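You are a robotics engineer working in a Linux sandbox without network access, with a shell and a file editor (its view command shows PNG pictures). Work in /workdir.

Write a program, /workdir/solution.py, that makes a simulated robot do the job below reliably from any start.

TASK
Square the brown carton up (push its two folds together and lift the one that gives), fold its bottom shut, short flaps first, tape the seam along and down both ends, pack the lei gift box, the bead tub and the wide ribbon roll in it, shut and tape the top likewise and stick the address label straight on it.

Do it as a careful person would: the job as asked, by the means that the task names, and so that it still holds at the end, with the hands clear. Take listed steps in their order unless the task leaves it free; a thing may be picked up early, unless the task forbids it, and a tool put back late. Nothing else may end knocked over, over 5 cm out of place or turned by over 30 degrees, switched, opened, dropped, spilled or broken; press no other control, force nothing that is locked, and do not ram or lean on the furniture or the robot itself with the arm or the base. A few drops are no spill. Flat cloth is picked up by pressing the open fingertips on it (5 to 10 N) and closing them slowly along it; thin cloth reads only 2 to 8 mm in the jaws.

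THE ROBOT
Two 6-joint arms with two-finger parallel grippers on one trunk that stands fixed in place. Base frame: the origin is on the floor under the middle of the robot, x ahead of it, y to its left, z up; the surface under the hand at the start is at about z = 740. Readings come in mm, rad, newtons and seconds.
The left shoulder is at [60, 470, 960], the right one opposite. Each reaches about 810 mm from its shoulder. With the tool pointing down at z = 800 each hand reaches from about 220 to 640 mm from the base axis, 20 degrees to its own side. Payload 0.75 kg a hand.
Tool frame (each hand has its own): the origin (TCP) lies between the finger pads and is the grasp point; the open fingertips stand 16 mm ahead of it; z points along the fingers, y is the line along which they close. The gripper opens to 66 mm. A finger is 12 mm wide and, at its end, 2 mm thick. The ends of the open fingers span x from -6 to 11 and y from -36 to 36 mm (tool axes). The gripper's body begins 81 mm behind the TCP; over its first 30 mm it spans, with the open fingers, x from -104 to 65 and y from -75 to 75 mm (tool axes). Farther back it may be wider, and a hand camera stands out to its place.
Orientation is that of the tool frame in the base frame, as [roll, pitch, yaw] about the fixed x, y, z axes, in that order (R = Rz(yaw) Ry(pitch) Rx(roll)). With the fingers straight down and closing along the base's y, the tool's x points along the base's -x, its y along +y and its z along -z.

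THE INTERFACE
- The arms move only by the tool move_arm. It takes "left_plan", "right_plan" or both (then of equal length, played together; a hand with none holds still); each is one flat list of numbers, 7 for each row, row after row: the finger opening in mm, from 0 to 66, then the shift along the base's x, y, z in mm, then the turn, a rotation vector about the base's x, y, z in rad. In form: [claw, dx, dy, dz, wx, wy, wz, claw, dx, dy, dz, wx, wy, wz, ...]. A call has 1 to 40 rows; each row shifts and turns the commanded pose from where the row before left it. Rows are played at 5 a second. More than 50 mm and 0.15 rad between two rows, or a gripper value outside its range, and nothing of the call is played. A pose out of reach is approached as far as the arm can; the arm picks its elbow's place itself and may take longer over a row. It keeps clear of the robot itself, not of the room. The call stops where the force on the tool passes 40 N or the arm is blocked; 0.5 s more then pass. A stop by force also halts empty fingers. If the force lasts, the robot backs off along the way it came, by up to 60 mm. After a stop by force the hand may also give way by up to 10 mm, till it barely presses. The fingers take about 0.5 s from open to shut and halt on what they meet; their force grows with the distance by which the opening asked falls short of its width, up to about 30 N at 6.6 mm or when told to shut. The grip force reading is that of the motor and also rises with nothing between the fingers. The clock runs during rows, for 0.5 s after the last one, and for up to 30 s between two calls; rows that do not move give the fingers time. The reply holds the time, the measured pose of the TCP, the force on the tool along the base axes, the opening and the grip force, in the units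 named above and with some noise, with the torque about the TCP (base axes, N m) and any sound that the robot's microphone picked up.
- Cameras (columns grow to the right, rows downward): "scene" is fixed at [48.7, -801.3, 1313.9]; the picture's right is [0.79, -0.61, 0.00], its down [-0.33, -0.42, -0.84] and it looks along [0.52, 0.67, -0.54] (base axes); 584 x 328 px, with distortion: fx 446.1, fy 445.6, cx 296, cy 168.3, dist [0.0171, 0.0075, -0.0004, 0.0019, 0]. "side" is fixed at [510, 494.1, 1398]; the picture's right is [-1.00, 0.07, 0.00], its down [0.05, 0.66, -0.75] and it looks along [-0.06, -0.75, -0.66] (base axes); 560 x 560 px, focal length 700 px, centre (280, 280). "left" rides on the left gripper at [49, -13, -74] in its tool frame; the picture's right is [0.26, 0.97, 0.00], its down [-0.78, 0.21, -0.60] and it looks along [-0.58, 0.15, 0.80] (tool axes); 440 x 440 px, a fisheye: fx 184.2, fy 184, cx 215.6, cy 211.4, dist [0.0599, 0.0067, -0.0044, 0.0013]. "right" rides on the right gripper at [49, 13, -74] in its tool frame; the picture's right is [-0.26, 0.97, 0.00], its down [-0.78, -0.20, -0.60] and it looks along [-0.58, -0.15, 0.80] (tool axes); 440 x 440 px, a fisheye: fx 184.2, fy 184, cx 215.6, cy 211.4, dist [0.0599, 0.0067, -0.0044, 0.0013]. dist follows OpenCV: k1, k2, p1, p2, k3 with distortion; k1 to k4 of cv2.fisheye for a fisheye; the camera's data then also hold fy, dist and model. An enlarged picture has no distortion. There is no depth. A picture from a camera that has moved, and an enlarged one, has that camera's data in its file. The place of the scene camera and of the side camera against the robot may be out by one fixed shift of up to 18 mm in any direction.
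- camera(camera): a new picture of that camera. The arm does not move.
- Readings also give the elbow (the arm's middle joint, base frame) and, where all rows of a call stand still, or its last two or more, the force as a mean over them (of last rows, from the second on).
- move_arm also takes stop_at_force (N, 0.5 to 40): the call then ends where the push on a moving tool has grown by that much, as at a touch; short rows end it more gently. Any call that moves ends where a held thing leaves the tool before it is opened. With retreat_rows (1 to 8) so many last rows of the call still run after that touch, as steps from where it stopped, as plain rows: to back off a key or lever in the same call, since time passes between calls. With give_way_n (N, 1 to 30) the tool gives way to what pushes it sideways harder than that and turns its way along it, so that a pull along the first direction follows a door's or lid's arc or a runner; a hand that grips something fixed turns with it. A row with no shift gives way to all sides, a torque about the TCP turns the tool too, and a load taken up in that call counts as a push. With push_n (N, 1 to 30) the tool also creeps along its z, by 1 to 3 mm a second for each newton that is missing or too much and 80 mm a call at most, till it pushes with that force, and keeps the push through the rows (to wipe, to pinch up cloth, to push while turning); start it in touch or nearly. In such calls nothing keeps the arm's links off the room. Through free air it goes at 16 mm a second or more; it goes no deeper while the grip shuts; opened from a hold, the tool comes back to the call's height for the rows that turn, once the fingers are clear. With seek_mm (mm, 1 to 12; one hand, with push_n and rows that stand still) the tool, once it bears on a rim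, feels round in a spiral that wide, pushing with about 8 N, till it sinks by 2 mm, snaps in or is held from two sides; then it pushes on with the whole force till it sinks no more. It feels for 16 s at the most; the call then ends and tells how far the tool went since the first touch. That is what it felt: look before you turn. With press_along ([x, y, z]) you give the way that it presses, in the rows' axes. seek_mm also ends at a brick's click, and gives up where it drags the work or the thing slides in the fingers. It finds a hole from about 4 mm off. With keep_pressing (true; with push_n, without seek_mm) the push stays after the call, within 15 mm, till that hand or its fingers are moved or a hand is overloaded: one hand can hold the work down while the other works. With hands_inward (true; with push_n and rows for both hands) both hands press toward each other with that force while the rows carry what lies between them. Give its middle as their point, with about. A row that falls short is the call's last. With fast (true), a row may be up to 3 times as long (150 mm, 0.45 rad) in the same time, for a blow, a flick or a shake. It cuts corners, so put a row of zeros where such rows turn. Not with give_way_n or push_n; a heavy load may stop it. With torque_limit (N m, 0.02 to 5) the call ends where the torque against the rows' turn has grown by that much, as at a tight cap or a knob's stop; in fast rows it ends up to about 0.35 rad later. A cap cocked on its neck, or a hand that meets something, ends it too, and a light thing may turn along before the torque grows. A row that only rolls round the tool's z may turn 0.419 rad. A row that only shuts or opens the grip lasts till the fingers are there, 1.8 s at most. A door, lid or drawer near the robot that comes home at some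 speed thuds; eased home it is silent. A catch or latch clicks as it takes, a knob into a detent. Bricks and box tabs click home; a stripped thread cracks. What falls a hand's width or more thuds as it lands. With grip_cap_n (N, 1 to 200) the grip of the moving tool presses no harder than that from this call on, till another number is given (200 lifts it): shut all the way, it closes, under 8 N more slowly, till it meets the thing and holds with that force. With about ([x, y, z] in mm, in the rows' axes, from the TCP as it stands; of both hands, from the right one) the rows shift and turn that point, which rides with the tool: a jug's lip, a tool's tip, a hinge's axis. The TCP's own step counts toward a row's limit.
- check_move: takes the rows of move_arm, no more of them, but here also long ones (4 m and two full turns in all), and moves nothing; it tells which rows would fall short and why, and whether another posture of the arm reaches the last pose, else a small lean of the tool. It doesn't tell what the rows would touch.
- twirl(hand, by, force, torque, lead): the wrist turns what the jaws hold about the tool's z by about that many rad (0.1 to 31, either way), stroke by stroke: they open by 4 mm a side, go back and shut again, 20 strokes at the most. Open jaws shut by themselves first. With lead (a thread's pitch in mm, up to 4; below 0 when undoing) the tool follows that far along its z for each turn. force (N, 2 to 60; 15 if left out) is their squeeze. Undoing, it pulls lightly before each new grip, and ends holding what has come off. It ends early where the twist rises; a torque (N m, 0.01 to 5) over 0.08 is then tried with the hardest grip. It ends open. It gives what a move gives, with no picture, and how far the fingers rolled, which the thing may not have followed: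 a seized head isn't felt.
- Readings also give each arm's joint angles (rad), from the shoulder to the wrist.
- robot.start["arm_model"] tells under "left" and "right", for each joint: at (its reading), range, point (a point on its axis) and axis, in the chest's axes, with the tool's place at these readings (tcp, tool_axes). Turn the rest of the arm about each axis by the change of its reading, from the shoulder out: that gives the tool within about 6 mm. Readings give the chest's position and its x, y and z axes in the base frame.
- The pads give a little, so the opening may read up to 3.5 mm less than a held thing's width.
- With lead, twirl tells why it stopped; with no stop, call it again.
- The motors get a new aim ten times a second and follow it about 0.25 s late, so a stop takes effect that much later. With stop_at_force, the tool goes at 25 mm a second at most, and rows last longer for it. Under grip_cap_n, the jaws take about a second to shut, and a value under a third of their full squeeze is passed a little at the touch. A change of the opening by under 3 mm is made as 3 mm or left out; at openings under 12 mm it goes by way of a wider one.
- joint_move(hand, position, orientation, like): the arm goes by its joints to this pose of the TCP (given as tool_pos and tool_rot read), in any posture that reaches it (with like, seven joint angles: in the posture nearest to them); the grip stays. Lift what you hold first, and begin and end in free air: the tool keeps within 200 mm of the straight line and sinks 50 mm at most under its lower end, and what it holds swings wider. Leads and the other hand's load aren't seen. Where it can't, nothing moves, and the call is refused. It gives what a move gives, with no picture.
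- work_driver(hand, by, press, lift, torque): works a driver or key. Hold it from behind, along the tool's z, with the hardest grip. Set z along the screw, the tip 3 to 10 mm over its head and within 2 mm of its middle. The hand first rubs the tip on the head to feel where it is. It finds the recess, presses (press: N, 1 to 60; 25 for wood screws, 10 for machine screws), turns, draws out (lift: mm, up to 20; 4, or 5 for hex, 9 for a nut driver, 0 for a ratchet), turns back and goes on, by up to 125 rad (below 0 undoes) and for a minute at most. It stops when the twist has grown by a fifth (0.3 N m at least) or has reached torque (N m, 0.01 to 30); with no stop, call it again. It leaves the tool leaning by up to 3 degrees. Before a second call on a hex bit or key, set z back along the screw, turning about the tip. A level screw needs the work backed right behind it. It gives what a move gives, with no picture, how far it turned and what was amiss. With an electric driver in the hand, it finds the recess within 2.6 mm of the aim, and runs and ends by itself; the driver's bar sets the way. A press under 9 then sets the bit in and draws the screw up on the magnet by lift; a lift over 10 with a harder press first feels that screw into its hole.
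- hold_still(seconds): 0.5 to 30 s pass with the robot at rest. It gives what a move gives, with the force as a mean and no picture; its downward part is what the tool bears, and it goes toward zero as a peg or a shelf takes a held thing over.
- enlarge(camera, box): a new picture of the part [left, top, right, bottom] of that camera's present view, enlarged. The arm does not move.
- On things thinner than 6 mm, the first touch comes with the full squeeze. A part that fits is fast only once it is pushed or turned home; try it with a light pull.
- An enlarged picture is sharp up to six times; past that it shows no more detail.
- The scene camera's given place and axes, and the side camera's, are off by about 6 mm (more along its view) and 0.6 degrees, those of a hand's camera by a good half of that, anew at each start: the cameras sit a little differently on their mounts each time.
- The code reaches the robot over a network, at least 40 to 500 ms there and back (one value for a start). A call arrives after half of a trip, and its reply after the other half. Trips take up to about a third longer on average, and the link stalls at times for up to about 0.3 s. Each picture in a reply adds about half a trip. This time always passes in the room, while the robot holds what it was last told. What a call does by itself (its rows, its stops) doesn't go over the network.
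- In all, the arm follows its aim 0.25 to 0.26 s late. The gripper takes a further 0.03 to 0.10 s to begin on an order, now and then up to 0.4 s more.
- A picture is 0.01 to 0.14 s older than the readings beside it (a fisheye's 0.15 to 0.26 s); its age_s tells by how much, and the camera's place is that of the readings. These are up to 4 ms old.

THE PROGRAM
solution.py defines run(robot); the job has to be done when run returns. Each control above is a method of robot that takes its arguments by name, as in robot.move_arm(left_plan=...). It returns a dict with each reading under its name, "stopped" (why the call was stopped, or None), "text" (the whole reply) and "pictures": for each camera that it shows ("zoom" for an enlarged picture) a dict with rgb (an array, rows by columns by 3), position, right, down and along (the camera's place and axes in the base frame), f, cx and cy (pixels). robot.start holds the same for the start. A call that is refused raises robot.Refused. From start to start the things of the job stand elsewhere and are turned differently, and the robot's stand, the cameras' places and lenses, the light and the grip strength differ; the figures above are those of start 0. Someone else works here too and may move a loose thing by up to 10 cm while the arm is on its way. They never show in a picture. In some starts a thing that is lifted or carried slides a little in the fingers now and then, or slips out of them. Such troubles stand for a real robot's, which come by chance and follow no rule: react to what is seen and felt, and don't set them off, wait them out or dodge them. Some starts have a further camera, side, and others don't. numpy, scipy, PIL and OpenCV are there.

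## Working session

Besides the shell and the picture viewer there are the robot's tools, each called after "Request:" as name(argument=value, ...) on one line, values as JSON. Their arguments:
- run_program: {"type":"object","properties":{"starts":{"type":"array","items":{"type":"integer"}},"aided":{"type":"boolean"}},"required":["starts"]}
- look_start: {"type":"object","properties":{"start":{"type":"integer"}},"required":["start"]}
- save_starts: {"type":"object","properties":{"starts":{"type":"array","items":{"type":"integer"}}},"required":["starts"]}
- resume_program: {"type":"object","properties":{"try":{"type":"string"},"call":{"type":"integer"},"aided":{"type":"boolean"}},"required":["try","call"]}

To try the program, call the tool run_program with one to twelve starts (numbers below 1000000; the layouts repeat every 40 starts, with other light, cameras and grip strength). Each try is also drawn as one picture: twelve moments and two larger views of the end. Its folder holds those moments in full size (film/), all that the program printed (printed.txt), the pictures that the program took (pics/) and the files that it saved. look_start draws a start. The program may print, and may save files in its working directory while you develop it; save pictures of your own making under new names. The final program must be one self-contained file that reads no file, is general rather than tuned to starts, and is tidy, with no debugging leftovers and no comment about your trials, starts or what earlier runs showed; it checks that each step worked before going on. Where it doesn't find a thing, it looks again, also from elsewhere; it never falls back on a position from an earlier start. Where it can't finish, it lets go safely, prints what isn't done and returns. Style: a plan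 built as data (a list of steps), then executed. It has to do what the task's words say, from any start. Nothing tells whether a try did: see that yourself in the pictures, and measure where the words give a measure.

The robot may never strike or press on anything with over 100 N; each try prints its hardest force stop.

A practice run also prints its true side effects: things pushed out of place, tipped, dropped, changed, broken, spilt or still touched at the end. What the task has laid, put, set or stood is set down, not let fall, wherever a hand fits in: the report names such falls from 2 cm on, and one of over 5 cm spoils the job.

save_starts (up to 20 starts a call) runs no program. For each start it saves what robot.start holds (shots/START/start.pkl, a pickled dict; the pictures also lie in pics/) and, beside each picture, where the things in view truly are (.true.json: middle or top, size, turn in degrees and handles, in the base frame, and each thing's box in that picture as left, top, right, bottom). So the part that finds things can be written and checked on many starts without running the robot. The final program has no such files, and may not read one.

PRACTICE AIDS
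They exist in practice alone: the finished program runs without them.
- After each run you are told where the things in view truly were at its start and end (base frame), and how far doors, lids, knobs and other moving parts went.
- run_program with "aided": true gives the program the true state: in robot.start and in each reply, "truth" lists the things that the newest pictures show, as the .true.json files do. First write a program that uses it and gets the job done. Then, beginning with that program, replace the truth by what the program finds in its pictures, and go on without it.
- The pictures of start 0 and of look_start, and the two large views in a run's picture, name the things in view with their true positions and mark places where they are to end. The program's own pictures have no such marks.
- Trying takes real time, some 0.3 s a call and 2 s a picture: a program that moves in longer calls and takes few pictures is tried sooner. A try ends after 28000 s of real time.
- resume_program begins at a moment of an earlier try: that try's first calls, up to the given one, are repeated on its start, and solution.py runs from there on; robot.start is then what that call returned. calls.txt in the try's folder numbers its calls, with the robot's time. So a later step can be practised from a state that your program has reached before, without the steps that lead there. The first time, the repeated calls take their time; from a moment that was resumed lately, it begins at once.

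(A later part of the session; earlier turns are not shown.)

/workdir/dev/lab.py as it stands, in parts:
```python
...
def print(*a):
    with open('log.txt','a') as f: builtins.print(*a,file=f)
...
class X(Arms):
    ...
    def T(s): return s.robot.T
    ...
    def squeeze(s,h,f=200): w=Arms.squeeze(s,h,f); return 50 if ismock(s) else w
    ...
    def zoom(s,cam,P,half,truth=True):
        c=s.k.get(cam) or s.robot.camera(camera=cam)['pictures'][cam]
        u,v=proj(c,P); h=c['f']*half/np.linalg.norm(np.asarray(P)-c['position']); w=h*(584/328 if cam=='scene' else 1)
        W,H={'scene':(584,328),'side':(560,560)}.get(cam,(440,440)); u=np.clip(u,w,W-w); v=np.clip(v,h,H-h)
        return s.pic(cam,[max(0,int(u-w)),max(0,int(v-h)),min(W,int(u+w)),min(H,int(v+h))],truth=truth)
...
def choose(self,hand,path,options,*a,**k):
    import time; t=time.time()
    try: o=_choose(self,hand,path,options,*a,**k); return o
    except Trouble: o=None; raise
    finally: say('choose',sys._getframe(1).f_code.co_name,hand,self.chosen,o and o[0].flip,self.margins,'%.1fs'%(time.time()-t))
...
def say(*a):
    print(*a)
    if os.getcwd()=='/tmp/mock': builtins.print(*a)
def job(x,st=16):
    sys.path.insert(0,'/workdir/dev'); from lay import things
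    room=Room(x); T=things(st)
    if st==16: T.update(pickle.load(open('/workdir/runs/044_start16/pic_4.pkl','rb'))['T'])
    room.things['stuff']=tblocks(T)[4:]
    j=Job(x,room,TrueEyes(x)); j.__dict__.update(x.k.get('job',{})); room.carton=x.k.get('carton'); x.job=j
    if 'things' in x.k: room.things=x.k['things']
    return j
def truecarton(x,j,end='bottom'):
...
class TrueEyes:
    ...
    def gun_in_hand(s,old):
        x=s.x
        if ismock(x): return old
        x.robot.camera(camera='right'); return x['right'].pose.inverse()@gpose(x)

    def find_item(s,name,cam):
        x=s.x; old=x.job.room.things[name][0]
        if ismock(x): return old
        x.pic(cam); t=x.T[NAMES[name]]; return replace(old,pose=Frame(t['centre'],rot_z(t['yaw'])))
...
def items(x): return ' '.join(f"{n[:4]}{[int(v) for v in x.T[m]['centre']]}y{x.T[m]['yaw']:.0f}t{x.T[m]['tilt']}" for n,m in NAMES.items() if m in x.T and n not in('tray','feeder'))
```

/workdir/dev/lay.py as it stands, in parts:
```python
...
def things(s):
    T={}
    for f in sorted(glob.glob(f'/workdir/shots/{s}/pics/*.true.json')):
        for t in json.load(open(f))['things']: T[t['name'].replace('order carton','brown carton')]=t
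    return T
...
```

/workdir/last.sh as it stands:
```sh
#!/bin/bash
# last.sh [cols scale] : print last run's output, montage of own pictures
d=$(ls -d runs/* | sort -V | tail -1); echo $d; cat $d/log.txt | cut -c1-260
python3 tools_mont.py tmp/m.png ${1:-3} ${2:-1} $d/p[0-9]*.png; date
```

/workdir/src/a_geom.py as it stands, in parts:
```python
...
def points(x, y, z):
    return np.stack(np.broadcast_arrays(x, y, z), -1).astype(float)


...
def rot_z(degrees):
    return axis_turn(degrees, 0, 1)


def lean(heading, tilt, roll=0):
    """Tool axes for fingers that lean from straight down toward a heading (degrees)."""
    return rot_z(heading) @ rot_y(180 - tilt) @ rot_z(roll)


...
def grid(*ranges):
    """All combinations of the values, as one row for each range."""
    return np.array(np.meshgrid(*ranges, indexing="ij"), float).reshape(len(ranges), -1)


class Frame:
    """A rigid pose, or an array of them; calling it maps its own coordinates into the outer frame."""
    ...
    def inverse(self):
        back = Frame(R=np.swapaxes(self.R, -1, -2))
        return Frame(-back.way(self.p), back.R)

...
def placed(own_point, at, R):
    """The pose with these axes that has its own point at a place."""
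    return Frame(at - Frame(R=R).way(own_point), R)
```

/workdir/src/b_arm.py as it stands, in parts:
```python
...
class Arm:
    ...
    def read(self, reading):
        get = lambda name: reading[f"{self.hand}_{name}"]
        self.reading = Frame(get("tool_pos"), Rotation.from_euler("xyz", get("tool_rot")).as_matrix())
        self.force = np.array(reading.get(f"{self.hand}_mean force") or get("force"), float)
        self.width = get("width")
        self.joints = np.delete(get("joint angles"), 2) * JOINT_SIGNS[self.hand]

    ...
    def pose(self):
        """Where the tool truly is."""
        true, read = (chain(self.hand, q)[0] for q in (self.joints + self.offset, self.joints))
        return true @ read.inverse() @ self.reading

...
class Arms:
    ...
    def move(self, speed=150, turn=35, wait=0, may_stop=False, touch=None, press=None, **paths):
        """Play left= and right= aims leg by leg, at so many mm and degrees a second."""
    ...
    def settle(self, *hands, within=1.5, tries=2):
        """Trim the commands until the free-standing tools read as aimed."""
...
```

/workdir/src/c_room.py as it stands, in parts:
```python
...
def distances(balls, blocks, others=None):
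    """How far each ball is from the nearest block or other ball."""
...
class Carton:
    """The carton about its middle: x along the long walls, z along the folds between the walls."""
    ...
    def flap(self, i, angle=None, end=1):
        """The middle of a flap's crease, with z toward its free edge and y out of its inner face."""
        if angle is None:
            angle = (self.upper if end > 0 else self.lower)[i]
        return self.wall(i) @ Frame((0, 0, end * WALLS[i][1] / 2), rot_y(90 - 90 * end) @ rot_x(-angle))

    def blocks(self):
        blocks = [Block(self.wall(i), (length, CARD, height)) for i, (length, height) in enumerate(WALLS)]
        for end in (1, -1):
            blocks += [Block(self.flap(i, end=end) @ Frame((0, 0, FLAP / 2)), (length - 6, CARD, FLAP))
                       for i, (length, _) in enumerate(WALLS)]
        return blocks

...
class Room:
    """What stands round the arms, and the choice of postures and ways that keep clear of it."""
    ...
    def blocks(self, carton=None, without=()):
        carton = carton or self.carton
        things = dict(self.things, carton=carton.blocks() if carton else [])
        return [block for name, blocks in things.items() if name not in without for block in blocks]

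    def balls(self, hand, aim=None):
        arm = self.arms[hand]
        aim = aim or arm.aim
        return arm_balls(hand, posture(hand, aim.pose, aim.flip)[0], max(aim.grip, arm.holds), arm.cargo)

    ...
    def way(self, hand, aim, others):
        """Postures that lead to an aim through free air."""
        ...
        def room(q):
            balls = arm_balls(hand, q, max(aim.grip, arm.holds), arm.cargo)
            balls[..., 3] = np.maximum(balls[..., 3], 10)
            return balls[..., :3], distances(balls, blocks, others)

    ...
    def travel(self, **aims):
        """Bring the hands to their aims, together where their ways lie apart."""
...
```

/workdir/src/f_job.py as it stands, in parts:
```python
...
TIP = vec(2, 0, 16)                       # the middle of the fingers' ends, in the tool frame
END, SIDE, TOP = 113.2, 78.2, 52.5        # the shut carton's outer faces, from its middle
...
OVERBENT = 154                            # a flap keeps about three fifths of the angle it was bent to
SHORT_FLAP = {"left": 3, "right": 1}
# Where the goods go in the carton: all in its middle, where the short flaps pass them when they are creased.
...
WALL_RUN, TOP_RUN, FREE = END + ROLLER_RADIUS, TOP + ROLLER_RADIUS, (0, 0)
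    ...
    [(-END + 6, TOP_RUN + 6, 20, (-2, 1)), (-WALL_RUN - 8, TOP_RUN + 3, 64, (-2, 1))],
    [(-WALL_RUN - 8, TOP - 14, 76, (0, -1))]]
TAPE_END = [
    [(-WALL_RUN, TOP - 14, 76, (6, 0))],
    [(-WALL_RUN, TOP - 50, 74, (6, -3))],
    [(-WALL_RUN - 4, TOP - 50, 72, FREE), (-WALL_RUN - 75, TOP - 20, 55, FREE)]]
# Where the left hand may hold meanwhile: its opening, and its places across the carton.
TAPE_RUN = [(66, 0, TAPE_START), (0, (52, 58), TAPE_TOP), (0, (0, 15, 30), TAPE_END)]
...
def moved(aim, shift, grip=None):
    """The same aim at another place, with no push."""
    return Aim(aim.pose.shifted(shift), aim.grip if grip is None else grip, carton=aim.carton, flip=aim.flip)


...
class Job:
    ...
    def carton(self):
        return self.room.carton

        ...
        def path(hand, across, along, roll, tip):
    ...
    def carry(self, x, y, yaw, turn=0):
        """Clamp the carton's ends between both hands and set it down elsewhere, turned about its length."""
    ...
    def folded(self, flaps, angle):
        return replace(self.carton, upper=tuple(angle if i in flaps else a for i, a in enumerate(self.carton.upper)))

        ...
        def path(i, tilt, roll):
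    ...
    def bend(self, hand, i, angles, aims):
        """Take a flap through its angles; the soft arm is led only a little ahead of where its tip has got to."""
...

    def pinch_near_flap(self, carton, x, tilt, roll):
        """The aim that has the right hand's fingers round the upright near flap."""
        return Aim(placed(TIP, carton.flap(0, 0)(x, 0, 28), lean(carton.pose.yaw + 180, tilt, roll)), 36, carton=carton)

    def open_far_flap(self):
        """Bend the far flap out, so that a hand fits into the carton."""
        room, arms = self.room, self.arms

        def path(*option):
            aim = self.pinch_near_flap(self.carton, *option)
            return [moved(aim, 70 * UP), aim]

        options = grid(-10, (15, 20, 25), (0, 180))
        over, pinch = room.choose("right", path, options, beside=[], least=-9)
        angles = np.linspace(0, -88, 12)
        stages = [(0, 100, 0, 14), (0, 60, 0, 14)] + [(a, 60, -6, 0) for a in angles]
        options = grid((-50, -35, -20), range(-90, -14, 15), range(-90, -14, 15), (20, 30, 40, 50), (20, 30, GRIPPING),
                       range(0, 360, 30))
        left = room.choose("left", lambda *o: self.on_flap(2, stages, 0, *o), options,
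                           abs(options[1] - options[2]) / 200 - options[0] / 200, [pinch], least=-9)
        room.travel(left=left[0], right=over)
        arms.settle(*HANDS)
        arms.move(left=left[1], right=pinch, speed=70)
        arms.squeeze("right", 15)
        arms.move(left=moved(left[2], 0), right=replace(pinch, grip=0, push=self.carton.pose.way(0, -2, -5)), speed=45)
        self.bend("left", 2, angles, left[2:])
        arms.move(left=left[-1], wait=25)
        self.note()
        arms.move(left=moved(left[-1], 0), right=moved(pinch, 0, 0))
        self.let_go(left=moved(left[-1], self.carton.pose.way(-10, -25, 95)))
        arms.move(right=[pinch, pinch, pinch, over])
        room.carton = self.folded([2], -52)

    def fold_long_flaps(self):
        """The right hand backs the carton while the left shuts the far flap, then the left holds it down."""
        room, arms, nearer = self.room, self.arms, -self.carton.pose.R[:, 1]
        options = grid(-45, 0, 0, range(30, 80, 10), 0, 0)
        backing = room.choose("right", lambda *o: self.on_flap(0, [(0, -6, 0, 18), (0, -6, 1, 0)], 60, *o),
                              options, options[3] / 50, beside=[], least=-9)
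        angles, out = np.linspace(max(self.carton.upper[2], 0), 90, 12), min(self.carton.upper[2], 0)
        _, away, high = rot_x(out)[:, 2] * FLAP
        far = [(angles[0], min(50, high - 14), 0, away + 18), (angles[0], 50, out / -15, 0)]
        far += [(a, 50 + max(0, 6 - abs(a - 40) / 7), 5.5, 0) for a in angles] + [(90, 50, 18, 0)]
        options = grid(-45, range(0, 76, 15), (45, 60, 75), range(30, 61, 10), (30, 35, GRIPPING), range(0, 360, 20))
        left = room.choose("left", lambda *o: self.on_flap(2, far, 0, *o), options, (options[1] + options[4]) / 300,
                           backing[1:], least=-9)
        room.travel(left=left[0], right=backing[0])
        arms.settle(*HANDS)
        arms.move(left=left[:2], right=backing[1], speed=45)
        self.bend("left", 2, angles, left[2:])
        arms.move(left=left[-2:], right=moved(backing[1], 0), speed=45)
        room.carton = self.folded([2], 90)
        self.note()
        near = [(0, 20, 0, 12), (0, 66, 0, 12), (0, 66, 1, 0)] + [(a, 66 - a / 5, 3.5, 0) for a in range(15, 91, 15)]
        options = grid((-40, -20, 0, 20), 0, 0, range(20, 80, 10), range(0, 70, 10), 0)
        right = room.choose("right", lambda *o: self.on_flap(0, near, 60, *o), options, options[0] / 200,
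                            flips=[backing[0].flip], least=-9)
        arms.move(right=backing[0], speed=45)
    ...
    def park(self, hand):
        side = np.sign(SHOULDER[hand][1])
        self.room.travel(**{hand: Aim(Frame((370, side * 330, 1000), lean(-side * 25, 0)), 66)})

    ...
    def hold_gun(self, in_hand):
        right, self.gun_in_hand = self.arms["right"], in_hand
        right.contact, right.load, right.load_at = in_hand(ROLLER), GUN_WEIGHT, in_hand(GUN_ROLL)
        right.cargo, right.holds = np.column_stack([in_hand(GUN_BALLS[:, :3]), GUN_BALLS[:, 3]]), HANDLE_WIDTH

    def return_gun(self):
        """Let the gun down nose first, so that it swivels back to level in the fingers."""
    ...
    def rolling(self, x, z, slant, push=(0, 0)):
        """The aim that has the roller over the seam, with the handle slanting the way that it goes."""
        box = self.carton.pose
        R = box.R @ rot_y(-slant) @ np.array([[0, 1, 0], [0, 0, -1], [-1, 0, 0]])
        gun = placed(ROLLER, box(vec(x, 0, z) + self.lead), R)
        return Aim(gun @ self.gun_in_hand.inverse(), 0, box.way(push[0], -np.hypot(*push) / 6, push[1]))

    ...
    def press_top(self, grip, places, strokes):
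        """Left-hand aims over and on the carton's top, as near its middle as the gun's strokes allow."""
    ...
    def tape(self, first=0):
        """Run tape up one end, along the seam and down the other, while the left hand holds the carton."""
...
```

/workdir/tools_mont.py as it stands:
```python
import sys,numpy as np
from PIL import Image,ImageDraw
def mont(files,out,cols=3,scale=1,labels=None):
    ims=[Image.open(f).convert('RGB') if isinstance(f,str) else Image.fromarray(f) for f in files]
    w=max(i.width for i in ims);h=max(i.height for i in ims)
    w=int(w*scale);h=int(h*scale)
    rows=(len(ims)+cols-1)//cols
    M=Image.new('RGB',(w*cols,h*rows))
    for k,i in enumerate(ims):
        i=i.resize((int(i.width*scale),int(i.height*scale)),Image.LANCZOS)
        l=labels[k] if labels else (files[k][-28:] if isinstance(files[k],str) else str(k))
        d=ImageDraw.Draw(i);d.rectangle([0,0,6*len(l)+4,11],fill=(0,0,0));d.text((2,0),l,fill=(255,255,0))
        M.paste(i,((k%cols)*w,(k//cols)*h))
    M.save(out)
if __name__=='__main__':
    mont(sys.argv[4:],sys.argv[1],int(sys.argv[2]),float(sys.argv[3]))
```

```bash
cd /workdir; rm -f $(ls -d runs/* | sort -V | tail -1)/p*_{left,right}.png; ./last.sh 6 0.5 | grep -v ^choose | sed 's/B[bflr]=[0-9.]* //g; s/labe.*t0 //'
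```

```text
runs/105_start16
334 TRUTH Tf=-51.4 wr=87.5 carton[414, -191, 792] y-69 t90
gift[343, -217, 763]y-158t0 bead[427, 246, 767]y-99t0 ribb[411, 168, 822]y-109t1 51.0 65.9
341 TRUTH Tf=-51.4 wl=87.5 wr=87.5 carton[414, -191, 792] y-69 t90
gift[343, -217, 763]y-158t0 bead[427, 246, 767]y-99t0 ribb[374, -1, 760]y-61t0 51.0 65.9
352 TRUTH Tf=-51.4 wl=87.5 carton[414, -191, 792] y-69 t90
gift[343, -217, 763]y-158t0 bead[427, 246, 767]y-99t0 ribb[373, 1, 819]y-61t0 65.9 51.0
360 TRUTH Tf=-51.4 wl=87.5 wr=87.5 carton[414, -191, 792] y-69 t90
gift[343, -217, 763]y-158t0 bead[427, 246, 767]y-99t0 ribb[369, -207, 803]y-100t1 65.9 51.0
371 TRUTH Tf=-51.4 wr=87.5 carton[414, -191, 792] y-69 t90
gift[343, -217, 763]y-158t0 bead[427, 244, 825]y-98t1 ribb[369, -207, 802]y-100t0 45.4 65.9
379 TRUTH Tf=-51.4 wl=87.5 wr=87.5 carton[414, -191, 792] y-69 t90
gift[343, -217, 763]y-158t0 bead[379, -8, 764]y-179t0 ribb[369, -207, 802]y-100t0 45.4 65.9
390 TRUTH Tf=-51.4 wl=87.5 carton[414, -191, 792] y-69 t90
gift[343, -217, 763]y-158t0 bead[376, -9, 822]y-179t1 ribb[369, -207, 802]y-100t0 65.9 45.1
398 TRUTH Tf=-51.4 wl=87.5 wr=87.5 carton[414, -191, 792] y-69 t90
gift[343, -217, 763]y-158t0 bead[312, -230, 809]y-98t1 ribb[369, -207, 802]y-100t0 65.9 45.1
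400 TRUTH Tf=-51.3 wl=87.5 wr=87.5 carton[414, -191, 792] y-69 t90
gift[343, -217, 763]y-158t0 bead[310, -230, 805]y-98t0 ribb[369, -207, 802]y-100t0 65.9 65.9
  carton [ 342.5 -218.5  792. ] -69.0 [-0.2, 1.1, -51.3, 1.3]
410 TRUTH Tf=-51.3 Tl=50.9 Tr=49.4 wl=87.5 wr=87.5 carton[414, -188, 792] y-69 t90
gift[342, -215, 763]y-158t0 bead[310, -228, 805]y-98t0 ribb[368, -205, 802]y-100t0 56.9 56.9
  carton [ 342.5 -215.5  792. ] -69.0 [-0.2, 49.4, -51.3, 50.9]
420 TRUTH Tf=-51.3 Tl=153 Tr=155 wl=87.5 wr=87.5 carton[412, -187, 793] y-70 t90
gift[340, -213, 763]y-159t1 bead[307, -225, 805]y-99t1 ribb[366, -203, 802]y-101t1 25.2 25.8
422 TRUTH Tf=-51.3 Tl=90.6 Tr=91.7 wl=87.5 wr=87.5 carton[412, -187, 792] y-70 t90
gift[340, -212, 763]y-159t0 bead[307, -225, 805]y-99t0 ribb[366, -203, 802]y-101t0 65.9 65.5
  carton [ 340.  -213.2  792. ] -70.0 [-0.2, 91.7, -51.3, 90.6]
   None [41.  64.3]
   None [70.7 53.7]
   None [92.  52.4]
432 TRUTH Tf=90.4 Tl=90.5 Tr=91.7 wl=87.5 wr=87.5 carton[405, -186, 793] y-68 t90
gift[334, -213, 763]y-158t0 bead[301, -227, 805]y-98t0 ribb[360, -203, 802]y-100t0 0.0 60.3
436 TRUTH Tb=90.4 Tf=90.4 Tl=90.6 Tr=91.6 wl=87.5 wr=87.5 carton[404, -186, 793] y-69 t90
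gift[333, -213, 763]y-158t0 bead[300, -226, 804]y-98t0 ribb[359, -202, 802]y-100t0 0.0 60.3
438 TRUTH Tb=52.4 Tf=53.3 Tl=90.5 Tr=91.6 wl=87.5 wr=87.5 carton[404, -186, 792] y-69 t90
gift[333, -213, 763]y-158t0 bead[301, -226, 805]y-98t0 ribb[359, -202, 802]y-100t0 0.0 60.3
  carton [ 332.5 -213.5  792. ] -69.0 [52.4, 91.6, 53.3, 90.5]
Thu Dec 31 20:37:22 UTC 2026
```

View /workdir/tmp/m.png

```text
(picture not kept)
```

```bash
cd /workdir
cat > dev/spot.py <<'E'
import sys,os; sys.path.insert(0,'/workdir/dev'); os.chdir('/tmp')
from lab import *
import builtins
class Rb: start={}; Refused=Exception
x=X(Rb(),('105_start16',438)); j=job(x); room=j.room
for n in ('tray','gun','feeder','label'): room.things.pop(n,None)
j.hold_gun(j.gun_in_hand); j.lead=np.zeros(3); Room.choose=_c=__import__('lab')._choose
builtins.print(j.gun_in_hand(ROLLER))
for z in (792,868):
  for yaw in (-40,-50,-60,-70):
    for cx in (350,390,430):
      o=f'z{z} yaw{yaw} x{cx} '
      for cy in (-140,-180,-220):
        room.carton=Carton(Frame((cx,cy,z),rot_z(yaw)),90,(90,)*4,(90,)*4)
        legs=[l for _,_,S in TAPE_RUN for s in S for l in s]
        room.choose('right',lambda a:[j.rolling(*l) for l in legs],grid(0),beside=[],least=-999,flips=[1],without=('carton',)); m=room.margins
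        ml=[]
        for g,p,S in TAPE_RUN[::2]:
            try: j.press_top(g,p,S)
            except Trouble: pass
            ml.append(room.margins)
        o+=f'| y{cy} R{m.round().astype(int)} L{np.min(ml,0).round().astype(int)}'
      builtins.print(o)
E
python3 dev/spot.py
```

```text
[143.6  54.6 120.7]
z792 yaw-40 x350 | y-140 R[ 65  11  15 -21] L[55 16 22 12]| y-180 R[ 61  10  13 -21] L[21 22 13 17]| y-220 R[ 52  11  12 -21] L[19 20 12 12]
z792 yaw-40 x390 | y-140 R[ 26  10   5 -21] L[27 21 16 18]| y-180 R[ 21  10   4 -21] L[18 20 12 16]| y-220 R[ 13  11   1 -21] L[22 22 11 15]
z792 yaw-40 x430 | y-140 R[-14  11 -13 -21] L[27 22 13 12]| y-180 R[-18  11 -13 -21] L[17 24 10 10]| y-220 R[-26   9 -13 -21] L[19 23 11 10]
z792 yaw-50 x350 | y-140 R[  4  10   1 -21] L[34 24 20 13]| y-180 R[ 43  10  11 -21] L[26 20 13 15]| y-220 R[ 82  12  17 -21] L[19 23 11 12]
z792 yaw-50 x390 | y-140 R[  9  10   3 -21] L[26 15 15 13]| y-180 R[ 49  11  12 -21] L[20 20 13 13]| y-220 R[ 71  10  16 -21] L[21 23 11 11]
z792 yaw-50 x430 | y-140 R[ 12  12   3 -21] L[33 17 15 16]| y-180 R[ 44  11  10 -21] L[22 21 10 10]| y-220 R[ 33  10   7 -21] L[12 21  8 10]
z792 yaw-60 x350 | y-140 R[-53   9 -15 -19] L[38 27 17 13]| y-180 R[-14  10  -9 -21] L[37 16 18 13]| y-220 R[ 26  11   7 -21] L[20 21 11 14]
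z792 yaw-60 x390 | y-140 R[-51   9 -15 -19] L[19 11 11 15]| y-180 R[-12  10  -7 -21] L[21 20 14 10]| y-220 R[ 28  10   8 -21] L[12 19  8 10]
z792 yaw-60 x430 | y-140 R[-52  10 -15 -11] L[25 16 13 14]| y-180 R[-12  10  -8  -9] L[17 19 10  9]| y-220 R[28 10  7 -9] L[ 3 20  4  1]
z792 yaw-70 x350 | y-140 R[-106    9  -15  -16] L[26 27 13 10]| y-180 R[-66  11 -15 -19] L[20 16 11  9]| y-220 R[-26  10 -16 -21] L[ 9 19  7 -4]
z792 yaw-70 x390 | y-140 R[-107   10  -15   -3] L[30 13 14  9]| y-180 R[-68   9 -15   0] L[16 20  9 -1]| y-220 R[-28   9 -16   3] L[-16  19  -6  -8]
z792 yaw-70 x430 | y-140 R[-111   10  -15    9] L[36 18 15  8]| y-180 R[-72   9 -15   9] L[ 18  20  10 -18]| y-220 R[-32   9 -16   9] L[-12  20  -6 -21]
z868 yaw-40 x350 | y-140 R[49 25 22 55] L[28 30 25 19]| y-180 R[57 25 21 54] L[20 29 17 14]| y-220 R[48 26 19 50] L[18 29 19 10]
z868 yaw-40 x390 | y-140 R[23 25 12 42] L[24 23 24 16]| y-180 R[18 24 10 39] L[21 27 14 10]| y-220 R[10 25  7 34] L[12 31 16 11]
z868 yaw-40 x430 | y-140 R[-17  25  -6  28] L[18 28 20 16]| y-180 R[-22  25  -6  27] L[16 30 18 10]| y-220 R[-29  24  -6  25] L[ 0 31 15 10]
z868 yaw-50 x350 | y-140 R[-11  25   3  40] L[42 22 16 18]| y-180 R[27 25 19 55] L[22 26 16 14]| y-220 R[65 27 24 55] L[14 29 17 10]
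z868 yaw-50 x390 | y-140 R[-5 25  3 42] L[31 22 26 13]| y-180 R[33 25 20 55] L[18 28 12 11]| y-220 R[67 25 23 55] L[18 29 15 10]
z868 yaw-50 x430 | y-140 R[-2 26  8 46] L[18 26 19 16]| y-180 R[36 25 17 47] L[16 26 19 11]| y-220 R[30 24 14 41] L[ 4 31  9  1]
z868 yaw-60 x350 | y-140 R[-67  24  -9  38] L[26 19 22 14]| y-180 R[-28  25  -6  38] L[25 24 22 13]| y-220 R[10 26 14 52] L[15 26 11  8]
z868 yaw-60 x390 | y-140 R[-65  24  -9  39] L[29 22 22  8]| y-180 R[-26  25  -2  40] L[20 25 21 11]| y-220 R[13 25 15 53] L[11 25 17  1]
z868 yaw-60 x430 | y-140 R[-65  25  -9  38] L[20 24 20 13]| y-180 R[-26  25  -3  39] L[19 25 19  1]| y-220 R[12 25 15 53] L[-2 29  9 -5]
z868 yaw-70 x350 | y-140 R[-118   22   -9   39] L[28 20 22  9]| y-180 R[-79  26  -9  39] L[24 24 21  9]| y-220 R[-40  26  -7  39] L[-3 25  8 -6]
z868 yaw-70 x390 | y-140 R[-120   22   -9   38] L[24 24 21 10]| y-180 R[-81  24  -9  38] L[-1 26 10  2]| y-220 R[-42  24  -8  38] L[ -2  25   9 -18]
z868 yaw-70 x430 | y-140 R[-123   23   -9   37] L[22 26 12  8]| y-180 R[-85  24  -9  37] L[  3  26  10 -15]| y-220 R[-46  24  -8  37] L[ -5  29   5 -35]
```

```bash
cd /workdir; cat > dev/spot2.py <<'E'
exec(open('/workdir/dev/spot.py').read().split('for z in')[0])
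builtins.print(j.gun_in_hand.R.round(2).tolist())
for c,yaw in (((390,-200),-52),((410,-200),-55),((370,-180),-45)):
    room.carton=Carton(Frame((*c,792),rot_z(yaw)),90,(90,)*4,(90,)*4)
    for l in [TAPE_START[0][0],TAPE_TOP[-1][0],TAPE_END[1][0],(-WALL_RUN,TOP-50,68),(-WALL_RUN,TOP-44,62),TAPE_END[2][1]]:
        a=j.rolling(*l); B=room.balls('right',a); d=distances(B,PLATFORM); i=d.argmin(); e=distances(B,room.carton.blocks()); k=e[B[:,3]>6].argmin()
        builtins.print(c,yaw,np.array(l[:3]),i,len(B),B[i],d[i].round(),a.pose.inverse()(B[i,:3]),'wrist',a.pose(0,0,-200),'box',e[B[:,3]>6][k].round())
E
python3 dev/spot2.py
```

```text
[143.6  54.6 120.7]
[[0.74, 0.09, 0.67], [0.08, -1.0, 0.04], [0.67, 0.03, -0.74]]
(390, -200) -52 [139.2  12.5 -58. ] 99 100 [ 202.9 -516.2 1049.4   46. ] 49.0 [ 261.7  267.5 -222.4] wrist [ 546.3 -627.3  948.1] box 35.0
(390, -200) -52 [-133.2   38.5   76. ] 39 100 [108.   52.4 861.   19.7] 6.0 [  9.  66. -90.] wrist [  8.5  61.  942.1] box 28.0
(390, -200) -52 [-125.2    2.5   74. ] 39 100 [113.7  45.1 833.4  19.7] -21.0 [  9.  66. -90.] wrist [ 16.   51.5 916.7] box 14.0
(390, -200) -52 [-125.2    2.5   68. ] 39 100 [117.   40.9 858.   19.7] 3.0 [  9.  66. -90.] wrist [ 24.9  40.1 947.8] box 12.0
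(390, -200) -52 [-125.2    8.5   62. ] 39 100 [121.8  34.6 888.   19.7] 33.0 [  9.  66. -90.] wrist [ 35.7  26.2 983.1] box 8.0
(390, -200) -52 [-200.2   32.5   55. ] 72 100 [232.6   1.4 905.7  34. ] 54.0 [78.7 12.6 60. ] wrist [   4.5   66.2 1038.8] box 81.0
(410, -200) -55 [139.2  12.5 -58. ] 99 100 [ 202.2 -518.4 1049.4   46. ] 48.0 [ 264.5  263.3 -234.7] wrist [ 543.7 -634.9  948.1] box 35.0
(410, -200) -55 [-133.2   38.5   76. ] 39 100 [141.6  66.8 861.   19.7] 6.0 [  9.  66. -90.] wrist [ 42.7  80.6 942.1] box 28.0
(410, -200) -55 [-125.2    2.5   74. ] 39 100 [146.9  59.2 833.4  19.7] -21.0 [  9.  66. -90.] wrist [ 49.6  70.7 916.7] box 14.0
(410, -200) -55 [-125.2    2.5   68. ] 39 100 [150.   54.8 858.   19.7] 3.0 [  9.  66. -90.] wrist [ 57.9  58.9 947.8] box 12.0
(410, -200) -55 [-125.2    8.5   62. ] 39 100 [154.5  48.4 888.   19.7] 33.0 [  9.  66. -90.] wrist [ 68.   44.5 983.1] box 8.0
(410, -200) -55 [-200.2   32.5   55. ] 99 100 [  54.3 -318.4 1046.8   46. ] 56.0 [ 366.5 -170.  -174.3] wrist [  38.9   86.  1038.8] box 81.0
(370, -180) -45 [139.2  12.5 -58. ] 99 100 [ 211.5 -503.6 1040.4   46. ] 45.0 [ 275.1  270.5 -208.7] wrist [ 577.2 -585.1  948.1] box 35.0
(370, -180) -45 [-133.2   38.5   76. ] 39 100 [ 59.3  36.1 861.   19.7] 6.0 [  9.  66. -90.] wrist [-40.4  32.6 942.1] box 28.0
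(370, -180) -45 [-125.2    2.5   74. ] 39 100 [ 65.9  29.6 833.4  19.7] -21.0 [  9.  66. -90.] wrist [-31.9  24.  916.7] box 14.0
(370, -180) -45 [-125.2    2.5   68. ] 39 100 [ 69.7  25.8 858.   19.7] 3.0 [  9.  66. -90.] wrist [-21.7  13.8 947.8] box 12.0
(370, -180) -45 [-125.2    8.5   62. ] 71 100 [218.1 -28.1 887.5  34. ] 31.0 [58.  10.3 41.3] wrist [ -9.2   1.4 983.1] box 8.0
(370, -180) -45 [-200.2   32.5   55. ] 88 100 [212.9 -54.  824.5   5. ] 28.0 [158.3  55.5 104.4] wrist [ -45.1   37.2 1038.8] box 81.0
```

```bash
cd /workdir; python3 - <<'E'
s=open('src/f_job.py').read()
s=s.replace("TOP - 14, 76,","TOP - 14, 74,").replace("(-WALL_RUN, TOP - 50, 74, (6, -3))","(-WALL_RUN, TOP - 48, 66, (6, -3))").replace("(-WALL_RUN - 4, TOP - 50, 72, FREE)","(-WALL_RUN - 4, TOP - 48, 65, FREE)")
s+='''
    # ------------------------------------------------------------ labelling

    def pinching_label(self, label, tilt, roll, grip=0):
        return Aim(placed(TIP, label(-LABEL[0] / 2 + 14, 0, 0), lean(label.yaw, tilt, roll)), grip)

    def take_label(self):
        """Pinch the end that stands out from the feeder, and draw the label off its backing."""
        label = self.eyes.find_label()

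        def path(*option):
            pinch = self.pinching_label(label, *option, 26)
            return [moved(pinch, label.way(-45, 0, 8)), pinch]

        before, pinch = self.room.choose("left", path, grid(64, (90, -90)), without=("label",), least=-9)
        self.label_hold = self.room.chosen
        self.room.travel(left=before)
        self.arms.settle("left")
        self.arms.move(left=pinch, speed=40)
        self.arms.settle("left")
        self.note()
        self.arms.squeeze("left")
        self.note()
        for back, up in ((20, 10), (60, 25), (120, 50)):
            self.arms.move(left=moved(pinch, label.way(-back, 0, up), 0), speed=40)
            self.note()
'''
s=s.replace("SHORT_FLAP = {","LABEL = (114, 76)\nSHORT_FLAP = {",1)
open('src/f_job.py','w').write(s)
s=open('dev/lab.py').read()
s=s.replace("    def find_item(s","""    def find_label(s):
        b=s.x.job.room.things['label'][0].pose; return Frame(b.p,b.R@rot_z(90))
    def find_item(s""")
open('dev/lab.py','w').write(s)
E
cat > solution.py <<'E'
import sys; sys.path.insert(0,'/workdir/dev')
from lab import *
@guarded
def run(robot):
    x=X(robot,('105_start16',438)); L=x['left']; R=x['right']; x.quiet=True
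    j=job(x); j.room.edge=Frame((296,0,740))
    def note(a=0,b=None):
        if b is not None: say('  ',np.array(a[:3]),np.array(b),R.force,x.robot.r['right_torque']); return
        x.zoom('side',(380,-190,820),170); say(items(x),L.width,R.width)
    j.note=note
    j.carry(395,-195,-52); note(); truecarton(x,j,'top')
    j.tape(); note(); j.return_gun(); note(); truecarton(x,j,'top'); x.zoom('scene',(380,-190,800),110)
    def note(): x.zoom('side',L.pose(0,0,50),90,False); x.zoom('scene',L.pose(0,0,50),70,False); say(x.T.get('address label'),L.width,L.force,L.pose(TIP))
    j.note=note; j.take_label()
E
python3 dev/mock.py 16 2>&1 | grep -v -e ^gift -e '^   ' | tail -30
```

```text
choose carry_plan left [ 20.   0. 240.   9.] None [161.3  37.1  13.3 -17.7] 0.1s
Traceback (most recent call last):
  File "/workdir/dev/mock.py", line 49, in <module>
  File "/workdir/dev/lab.py", line 73, in run
  File "/workdir/solution.py", line 11, in run
  File "/workdir/src/f_job.py", line 106, in carry
  File "/workdir/src/f_job.py", line 99, in carry_plan
  File "/workdir/dev/lab.py", line 105, in choose
  File "/workdir/src/c_room.py", line 194, in choose
b_arm.Trouble: the left arm has no room for a move
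```

```bash
cd /workdir; python3 - <<'E'
s=open('src/f_job.py').read()
s=s.replace('''    def open_far_flap(self):''','''    def slide(self, x, y, yaw):
        """Draw the carton over the table by its near flap."""
        goal = replace(self.carton, pose=Frame((x, y, self.carton.pose.p[2]), rot_z(yaw)))

        def path(*option):
            first, last = (self.pinch_near_flap(carton, *option) for carton in (self.carton, goal))
            return [moved(first, 70 * UP), first, last, moved(last, 70 * UP)]

        over, first, last, away = self.room.choose("right", path, grid(0, (10, 15, 20, 25), (0, 180)), least=-9)
        self.room.travel(right=over)
        self.arms.settle("right")
        self.arms.move(right=first, speed=70)
        self.arms.squeeze("right", 15)
        self.arms.move(right=[moved(first, 3 * UP, 0), moved(last, 3 * UP, 0), moved(last, 0, 0)], speed=60, turn=25)
        self.arms.move(right=[last, last, last, away])
        self.room.carton = goal

    def open_far_flap(self):''')
open('src/f_job.py','w').write(s)
s=open('solution.py').read()
s=s.replace("438)","422)").replace("j.carry(395,-195,-52); note(); truecarton(x,j,'top')","truecarton(x,j,'top'); j.park('left'); j.slide(400,-195,-52); note(); truecarton(x,j,'top'); j.fold_long_flaps(); note(); truecarton(x,j,'top')").replace("np.array(a[:3])","a and np.array(a[:3])")
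open('solution.py','w').write(s)
E
python3 dev/mock.py 16 2>&1 | grep -v -e ^gift -e '^   ' -e '^{' | tail -30
```

```text
choose slide right [ 0. 10.  0.] 1 [190.7  34.9  47.7  14. ] 0.0s
choose fold_long_flaps right [-45.   0.   0.  50.   0.   0.] -1 [401.3  12.8  18.8  12.1] 0.0s
choose fold_long_flaps left [-45.  45.  75.  60.  35.  60.] 1 [21.9 17.5  9.  10.8] 0.3s
choose fold_long_flaps right [-40.   0.   0.  60.  60.   0.] -1 [372.9  11.9  15.5   1.5] 0.1s
choose gun_grasp right [0.] 1 [133.6  28.6  11.8  38. ] 0.0s
choose press_top left [-45.   0.   0.  40. 180.] 1 [22.8 20.7 10.7 17.8] 0.1s
choose press_top left [-65.  52. -45.  40. 260.] 1 [24.7 35.9 12.3  9.5] 0.4s
choose press_top left [-25.  30. -15.  40. 280.] 1 [16.4 23.2  9.6 12.6] 0.3s
choose take_label left [64. 90.] 1 [161.3  18.4  24.9  30.5] 0.0s
mock ok
```

Request:
resume_program(try="105_start16", call=422, aided=true)

```text
start 16: the program ran to its end; ended at 942 s after 26 calls; force stops 0; side effects: order carton is still touched; order carton back is still touched; order carton back top is still touched; order carton front top is still touched; picture: runs/106_start16/film.png
truly, at the start (base frame, mm): brown carton middle [479.0, -87.0, 742.0], turned -92.0 degrees; lei gift box middle [495.0, 193.0, 763.0], turned -97.0 degrees; brown carton inside top [434.0, -86.0, 818.0], turned -92.0 degrees; bead tub middle [427.0, 246.0, 767.0], turned -99.0 degrees; wide ribbon roll middle [414.0, 165.0, 764.0], turned -109.0 degrees; address label middle [626.0, 151.0, 815.0], turned -99.0 degrees; order tray middle [455.0, 199.0, 746.0], turned -99.0 degrees; brown carton front bottom flap middle [390.0, -84.0, 742.0], turned to 0.0 degrees (shut 90.0, open 0.0);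 brown carton back bottom flap middle [386.0, -234.0, 751.0], turned to 0.0 degrees (shut 90.0, open 0.0); brown carton left bottom flap middle [395.0, -49.0, 748.0], turned to 0.0 degrees (shut 90.0, open 0.0); brown carton right bottom flap middle [388.0, -269.0, 744.0], turned to -0.0 degrees (shut 90.0, open 0.0); brown carton back wall middle [474.0, -237.0, 751.0], turned to 178.0 degrees (shut 90.0, open 0.0); brown carton left wall middle [480.0, -52.0, 748.0], turned to 2.0 degrees (shut 90.0, open 0.0); brown carton right wall middle [473.0, -272.0, 744.0], turned to 2.0 degrees (shut 90.0, open 0.0); label feeder middle [651.0, 146.0, 777.0], turned -99.0 degrees; brown carton left top flap middle [565.0, -54.0, 748.0], turned to 0.0 degrees (shut 90.0, open 0.0)
truly, at the end (base frame, mm): brown carton middle [459.0, -154.0, 842.0], turned -52.0 degrees; lei gift box middle [411.0, -191.0, 788.0], turned -141.0 degrees; brown carton inside top [415.0, -189.0, 774.0], turned -52.0 degrees; bead tub middle [361.0, -230.0, 809.0], turned -81.0 degrees; wide ribbon roll middle [420.0, -183.0, 834.0], turned -82.0 degrees; address label middle [626.0, 151.0, 815.0], turned -99.0 degrees; brown carton back top flap middle [327.0, -267.0, 873.0], turned to 1.0 degrees (shut 90.0, open 0.0); brown carton front top flap middle [454.0, -158.0, 926.0], turned to -36.5 degrees (shut 90.0, open 0.0); brown carton back wall middle [350.0, -248.0, 789.0], turned to 92.5 degrees (shut 90.0, open 0.0); brown carton left top flap middle [347.0, -152.0, 860.0], turned to 90.4 degrees (shut 90.0, open 0.0); brown carton left wall middle [335.0, -113.0, 816.0], turned to 87.5 degrees (shut 90.0, open 0.0); brown carton front bottom flap middle [445.0, -165.0, 781.0], turned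 to 90.1 degrees (shut 90.0, open 0.0); brown carton left bottom flap middle [372.0, -132.0, 772.0], turned to 89.9 degrees (shut 90.0, open 0.0); brown carton right top flap middle [437.0, -269.0, 858.0], turned to 91.5 degrees (shut 90.0, open 0.0); brown carton right bottom flap middle [462.0, -249.0, 771.0], turned to 90.0 degrees (shut 90.0, open 0.0); brown carton right wall middle [474.0, -288.0, 815.0], turned to 87.5 degrees (shut 90.0, open 0.0)
truly, parts that move: brown carton front bottom flap turns from 90 (shut) to 0 (open) degrees: 0 at the start, 0 to 90.2 on the way, 90.1 at the end; brown carton back bottom flap turns from 90 (shut) to 0 (open) degrees: 0 at the start, 0 to 90.3 on the way, 90.2 at the end; brown carton left bottom flap turns from 90 (shut) to 0 (open) degrees: 0 at the start, 0 to 90 on the way, 89.9 at the end; brown carton right bottom flap turns from 90 (shut) to 0 (open) degrees: -0 at the start, -0 to 90.1 on the way, 90 at the end; brown carton back wall turns from 90 (shut) to 0 (open) degrees: 178 at the start, 92.5 to 178 on the way, 92.5 at the end; brown carton left wall turns from 90 (shut) to 0 (open) degrees: 2 at the start, 2 to 87.5 on the way, 87.5 at the end; brown carton right wall turns from 90 (shut) to 0 (open) degrees: 2 at the start, 2 to 87.5 on the way, 87.5 at the end; brown carton left top flap turns from 90 (shut) to 0 (open) degrees: 0 at the start, 0 to 153.2 on the way, 90.4 at the end
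```

```bash
cd /workdir; ./last.sh 5 0.6 | grep -v ^choose | sed 's/B[bflr]=[0-9.]* //g; s/labe\[.*t0 //; s/.name.: .address label.,//'
```

```text
runs/106_start16
  carton [ 340.  -213.2  792. ] -70.0 [-0.2, 91.7, -51.3, 90.6]
431 TRUTH Tf=-51.1 Tl=90.5 Tr=91.6 wl=87.5 wr=87.5 carton[452, -151, 792] y-52 t90
gift[392, -197, 763]y-142t0 bead[364, -219, 805]y-82t0 ribb[413, -180, 802]y-83t0 65.9 35.7
  carton [ 391.6 -198.2  792. ] -52.0 [1.0, 91.6, -51.1, 90.5]
   None [14.1 51.2] [-5.5 -3.7 -1.5] [0.02, 0.01, -0.1]
   None [13.2 46.4] [-6.2 -4.2 -0.2] [0.03, 0.07, -0.13]
   None [13.2 42.8] [-8.  -5.4  2.4] [-0.01, 0.11, -0.12]
   None [13.3 41.9] [-7.9 -6.3  3.8] [-0.04, 0.14, -0.17]
   None [13.9 41.9] [-9.7 -7.7  3.7] [0.04, 0.07, -0.08]
TROUBLE a move ended early: stopped in row 2 (left hand): the arm was blocked (hand on something outside); the command
447 TRUTH Tf=-36.5 Tl=90.4 Tr=91.5 wl=87.5 carton[459, -154, 842] y-52 t110
ENDED a move ended early: stopped in row 2 (left hand): the arm was blocked (hand on something outside); t
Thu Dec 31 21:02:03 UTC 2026
```

View /workdir/tmp/m.png

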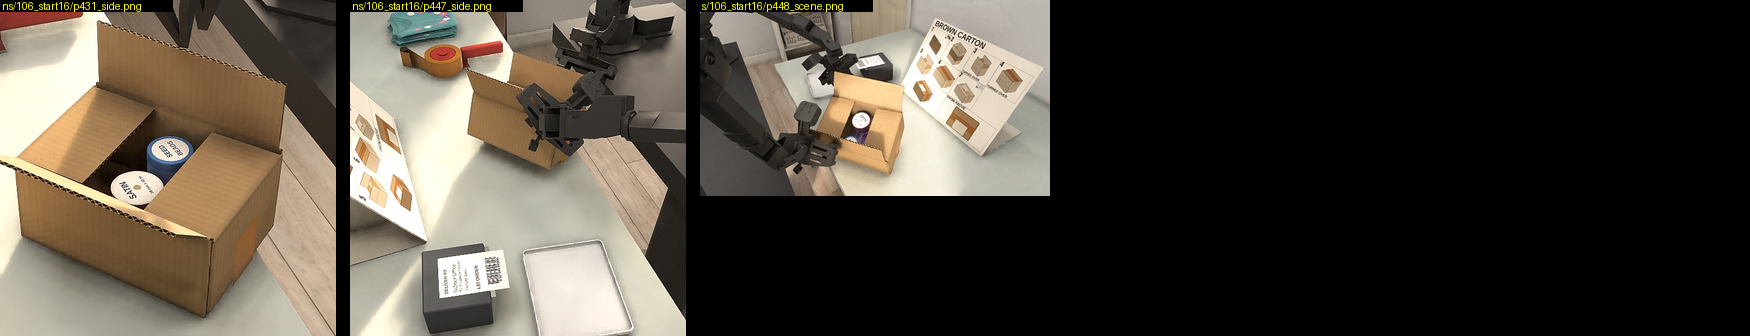

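```bash
cd /workdir
python3 - <<'E'
s=open('src/f_job.py').read()
a=s.index('    def pinch_near_flap'); b=s.index('    def slide(')
s=s[:a]+'''    def pinching(self, carton, i, x, tilt, roll):
        """The aim that has the open fingers round a long flap."""
        return Aim(carton.flap(i) @ placed(TIP, points(x, 0, 32), lean(180, tilt, roll)), 40, carton=carton)

'''+s[b:]
s=s.replace("self.pinch_near_flap(carton, *option)","self.pinching(carton, 0, *option)").replace("self.pinch_near_flap(self.carton, *option)","self.pinching(self.carton, 0, *option)")
a=s.index('        angles, out = np.linspace'); b=s.index('        options = grid(-45, range(0, 76')
s=s[:a]+'''        angles = np.linspace(self.carton.upper[2], 90, 12)
        far = [(angles[0], 50, 0, 18)] + [(a, 50 + max(0, 6 - abs(a - 40) / 7), 5.5, 0) for a in angles]
        far += [(90, 50, 18, 0)]
'''+s[b:]
s=s.replace('''        arms.move(left=left[:2], right=backing[1], speed=45)
        self.bend("left", 2, angles, left[2:])''','''        arms.move(left=moved(left[1], 0), right=backing[1], speed=45)
        self.bend("left", 2, angles, left[1:])''')
s=s.replace('''    def fold_long_flaps(self):''','''    def raise_far_flap(self):
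        """Pinch the far flap to turn it up again; a push from beneath would tip the carton."""
        def path(*option):
            aims = [self.pinching(self.folded([2], a), 2, *option) for a in np.linspace(self.carton.upper[2], 30, 6)]
            first, last = (moved(aim, aim.carton.flap(2).way(20, 0, 64)) for aim in (aims[0], aims[-2]))
            return [first] + aims + [last]

        aims = self.room.choose("left", path, grid((30, 50), range(20, 51, 5), (0, 180)), least=-9)
        self.room.travel(left=aims[0])
        self.arms.settle("left")
        self.arms.move(left=aims[1], speed=70)
        self.arms.squeeze("left")
        self.note()
        self.arms.move(left=[replace(aim, grip=0, push=-3 * UP) for aim in aims[1:-1]], speed=50, turn=25, wait=10)
        self.note()
        self.arms.move(left=[moved(aims[-3], 0, 0)] + [aims[-3]] * 4 + [aims[-1]], speed=80)
        self.room.carton = aims[-1].carton

    def fold_long_flaps(self):''')
open('src/f_job.py','w').write(s)
s=open('solution.py').read()
s=s.replace("105_start16',422)","106_start16',431)").replace("j.park('left'); j.slide(400,-195,-52);","j.raise_far_flap();")
open('solution.py','w').write(s)
E
python3 dev/mock.py 16 2>&1 | grep -v -e ^gift -e '^   ' -e '^{' | tail -30
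```

```text
choose raise_far_flap left [50. 45.  0.] 1 [44.   8.8 15.4 15.4] 0.1s
choose fold_long_flaps right [-45.   0.   0.  50.   0.   0.] -1 [401.3  12.8  18.8  12.1] 0.0s
choose fold_long_flaps left [-45.  45.  75.  60.  35. 200.] 1 [24.  17.3 12.4 14.3] 0.2s
choose fold_long_flaps right [-40.   0.   0.  60.  60.   0.] -1 [372.9  11.9  15.5   1.5] 0.1s
choose gun_grasp right [0.] 1 [133.6  28.6  11.8  38. ] 0.0s
choose press_top left [-45.   0.   0.  40. 180.] 1 [22.8 20.7 10.7 17.8] 0.1s
choose press_top left [-65.  52. -45.  40. 260.] 1 [24.5 35.9 12.2  9.5] 0.5s
choose press_top left [-25.  30. -15.  40. 280.] 1 [16.2 23.3  9.6 12.5] 0.3s
choose take_label left [64. 90.] 1 [161.3  18.4  24.9  30.5] 0.0s
mock ok
```

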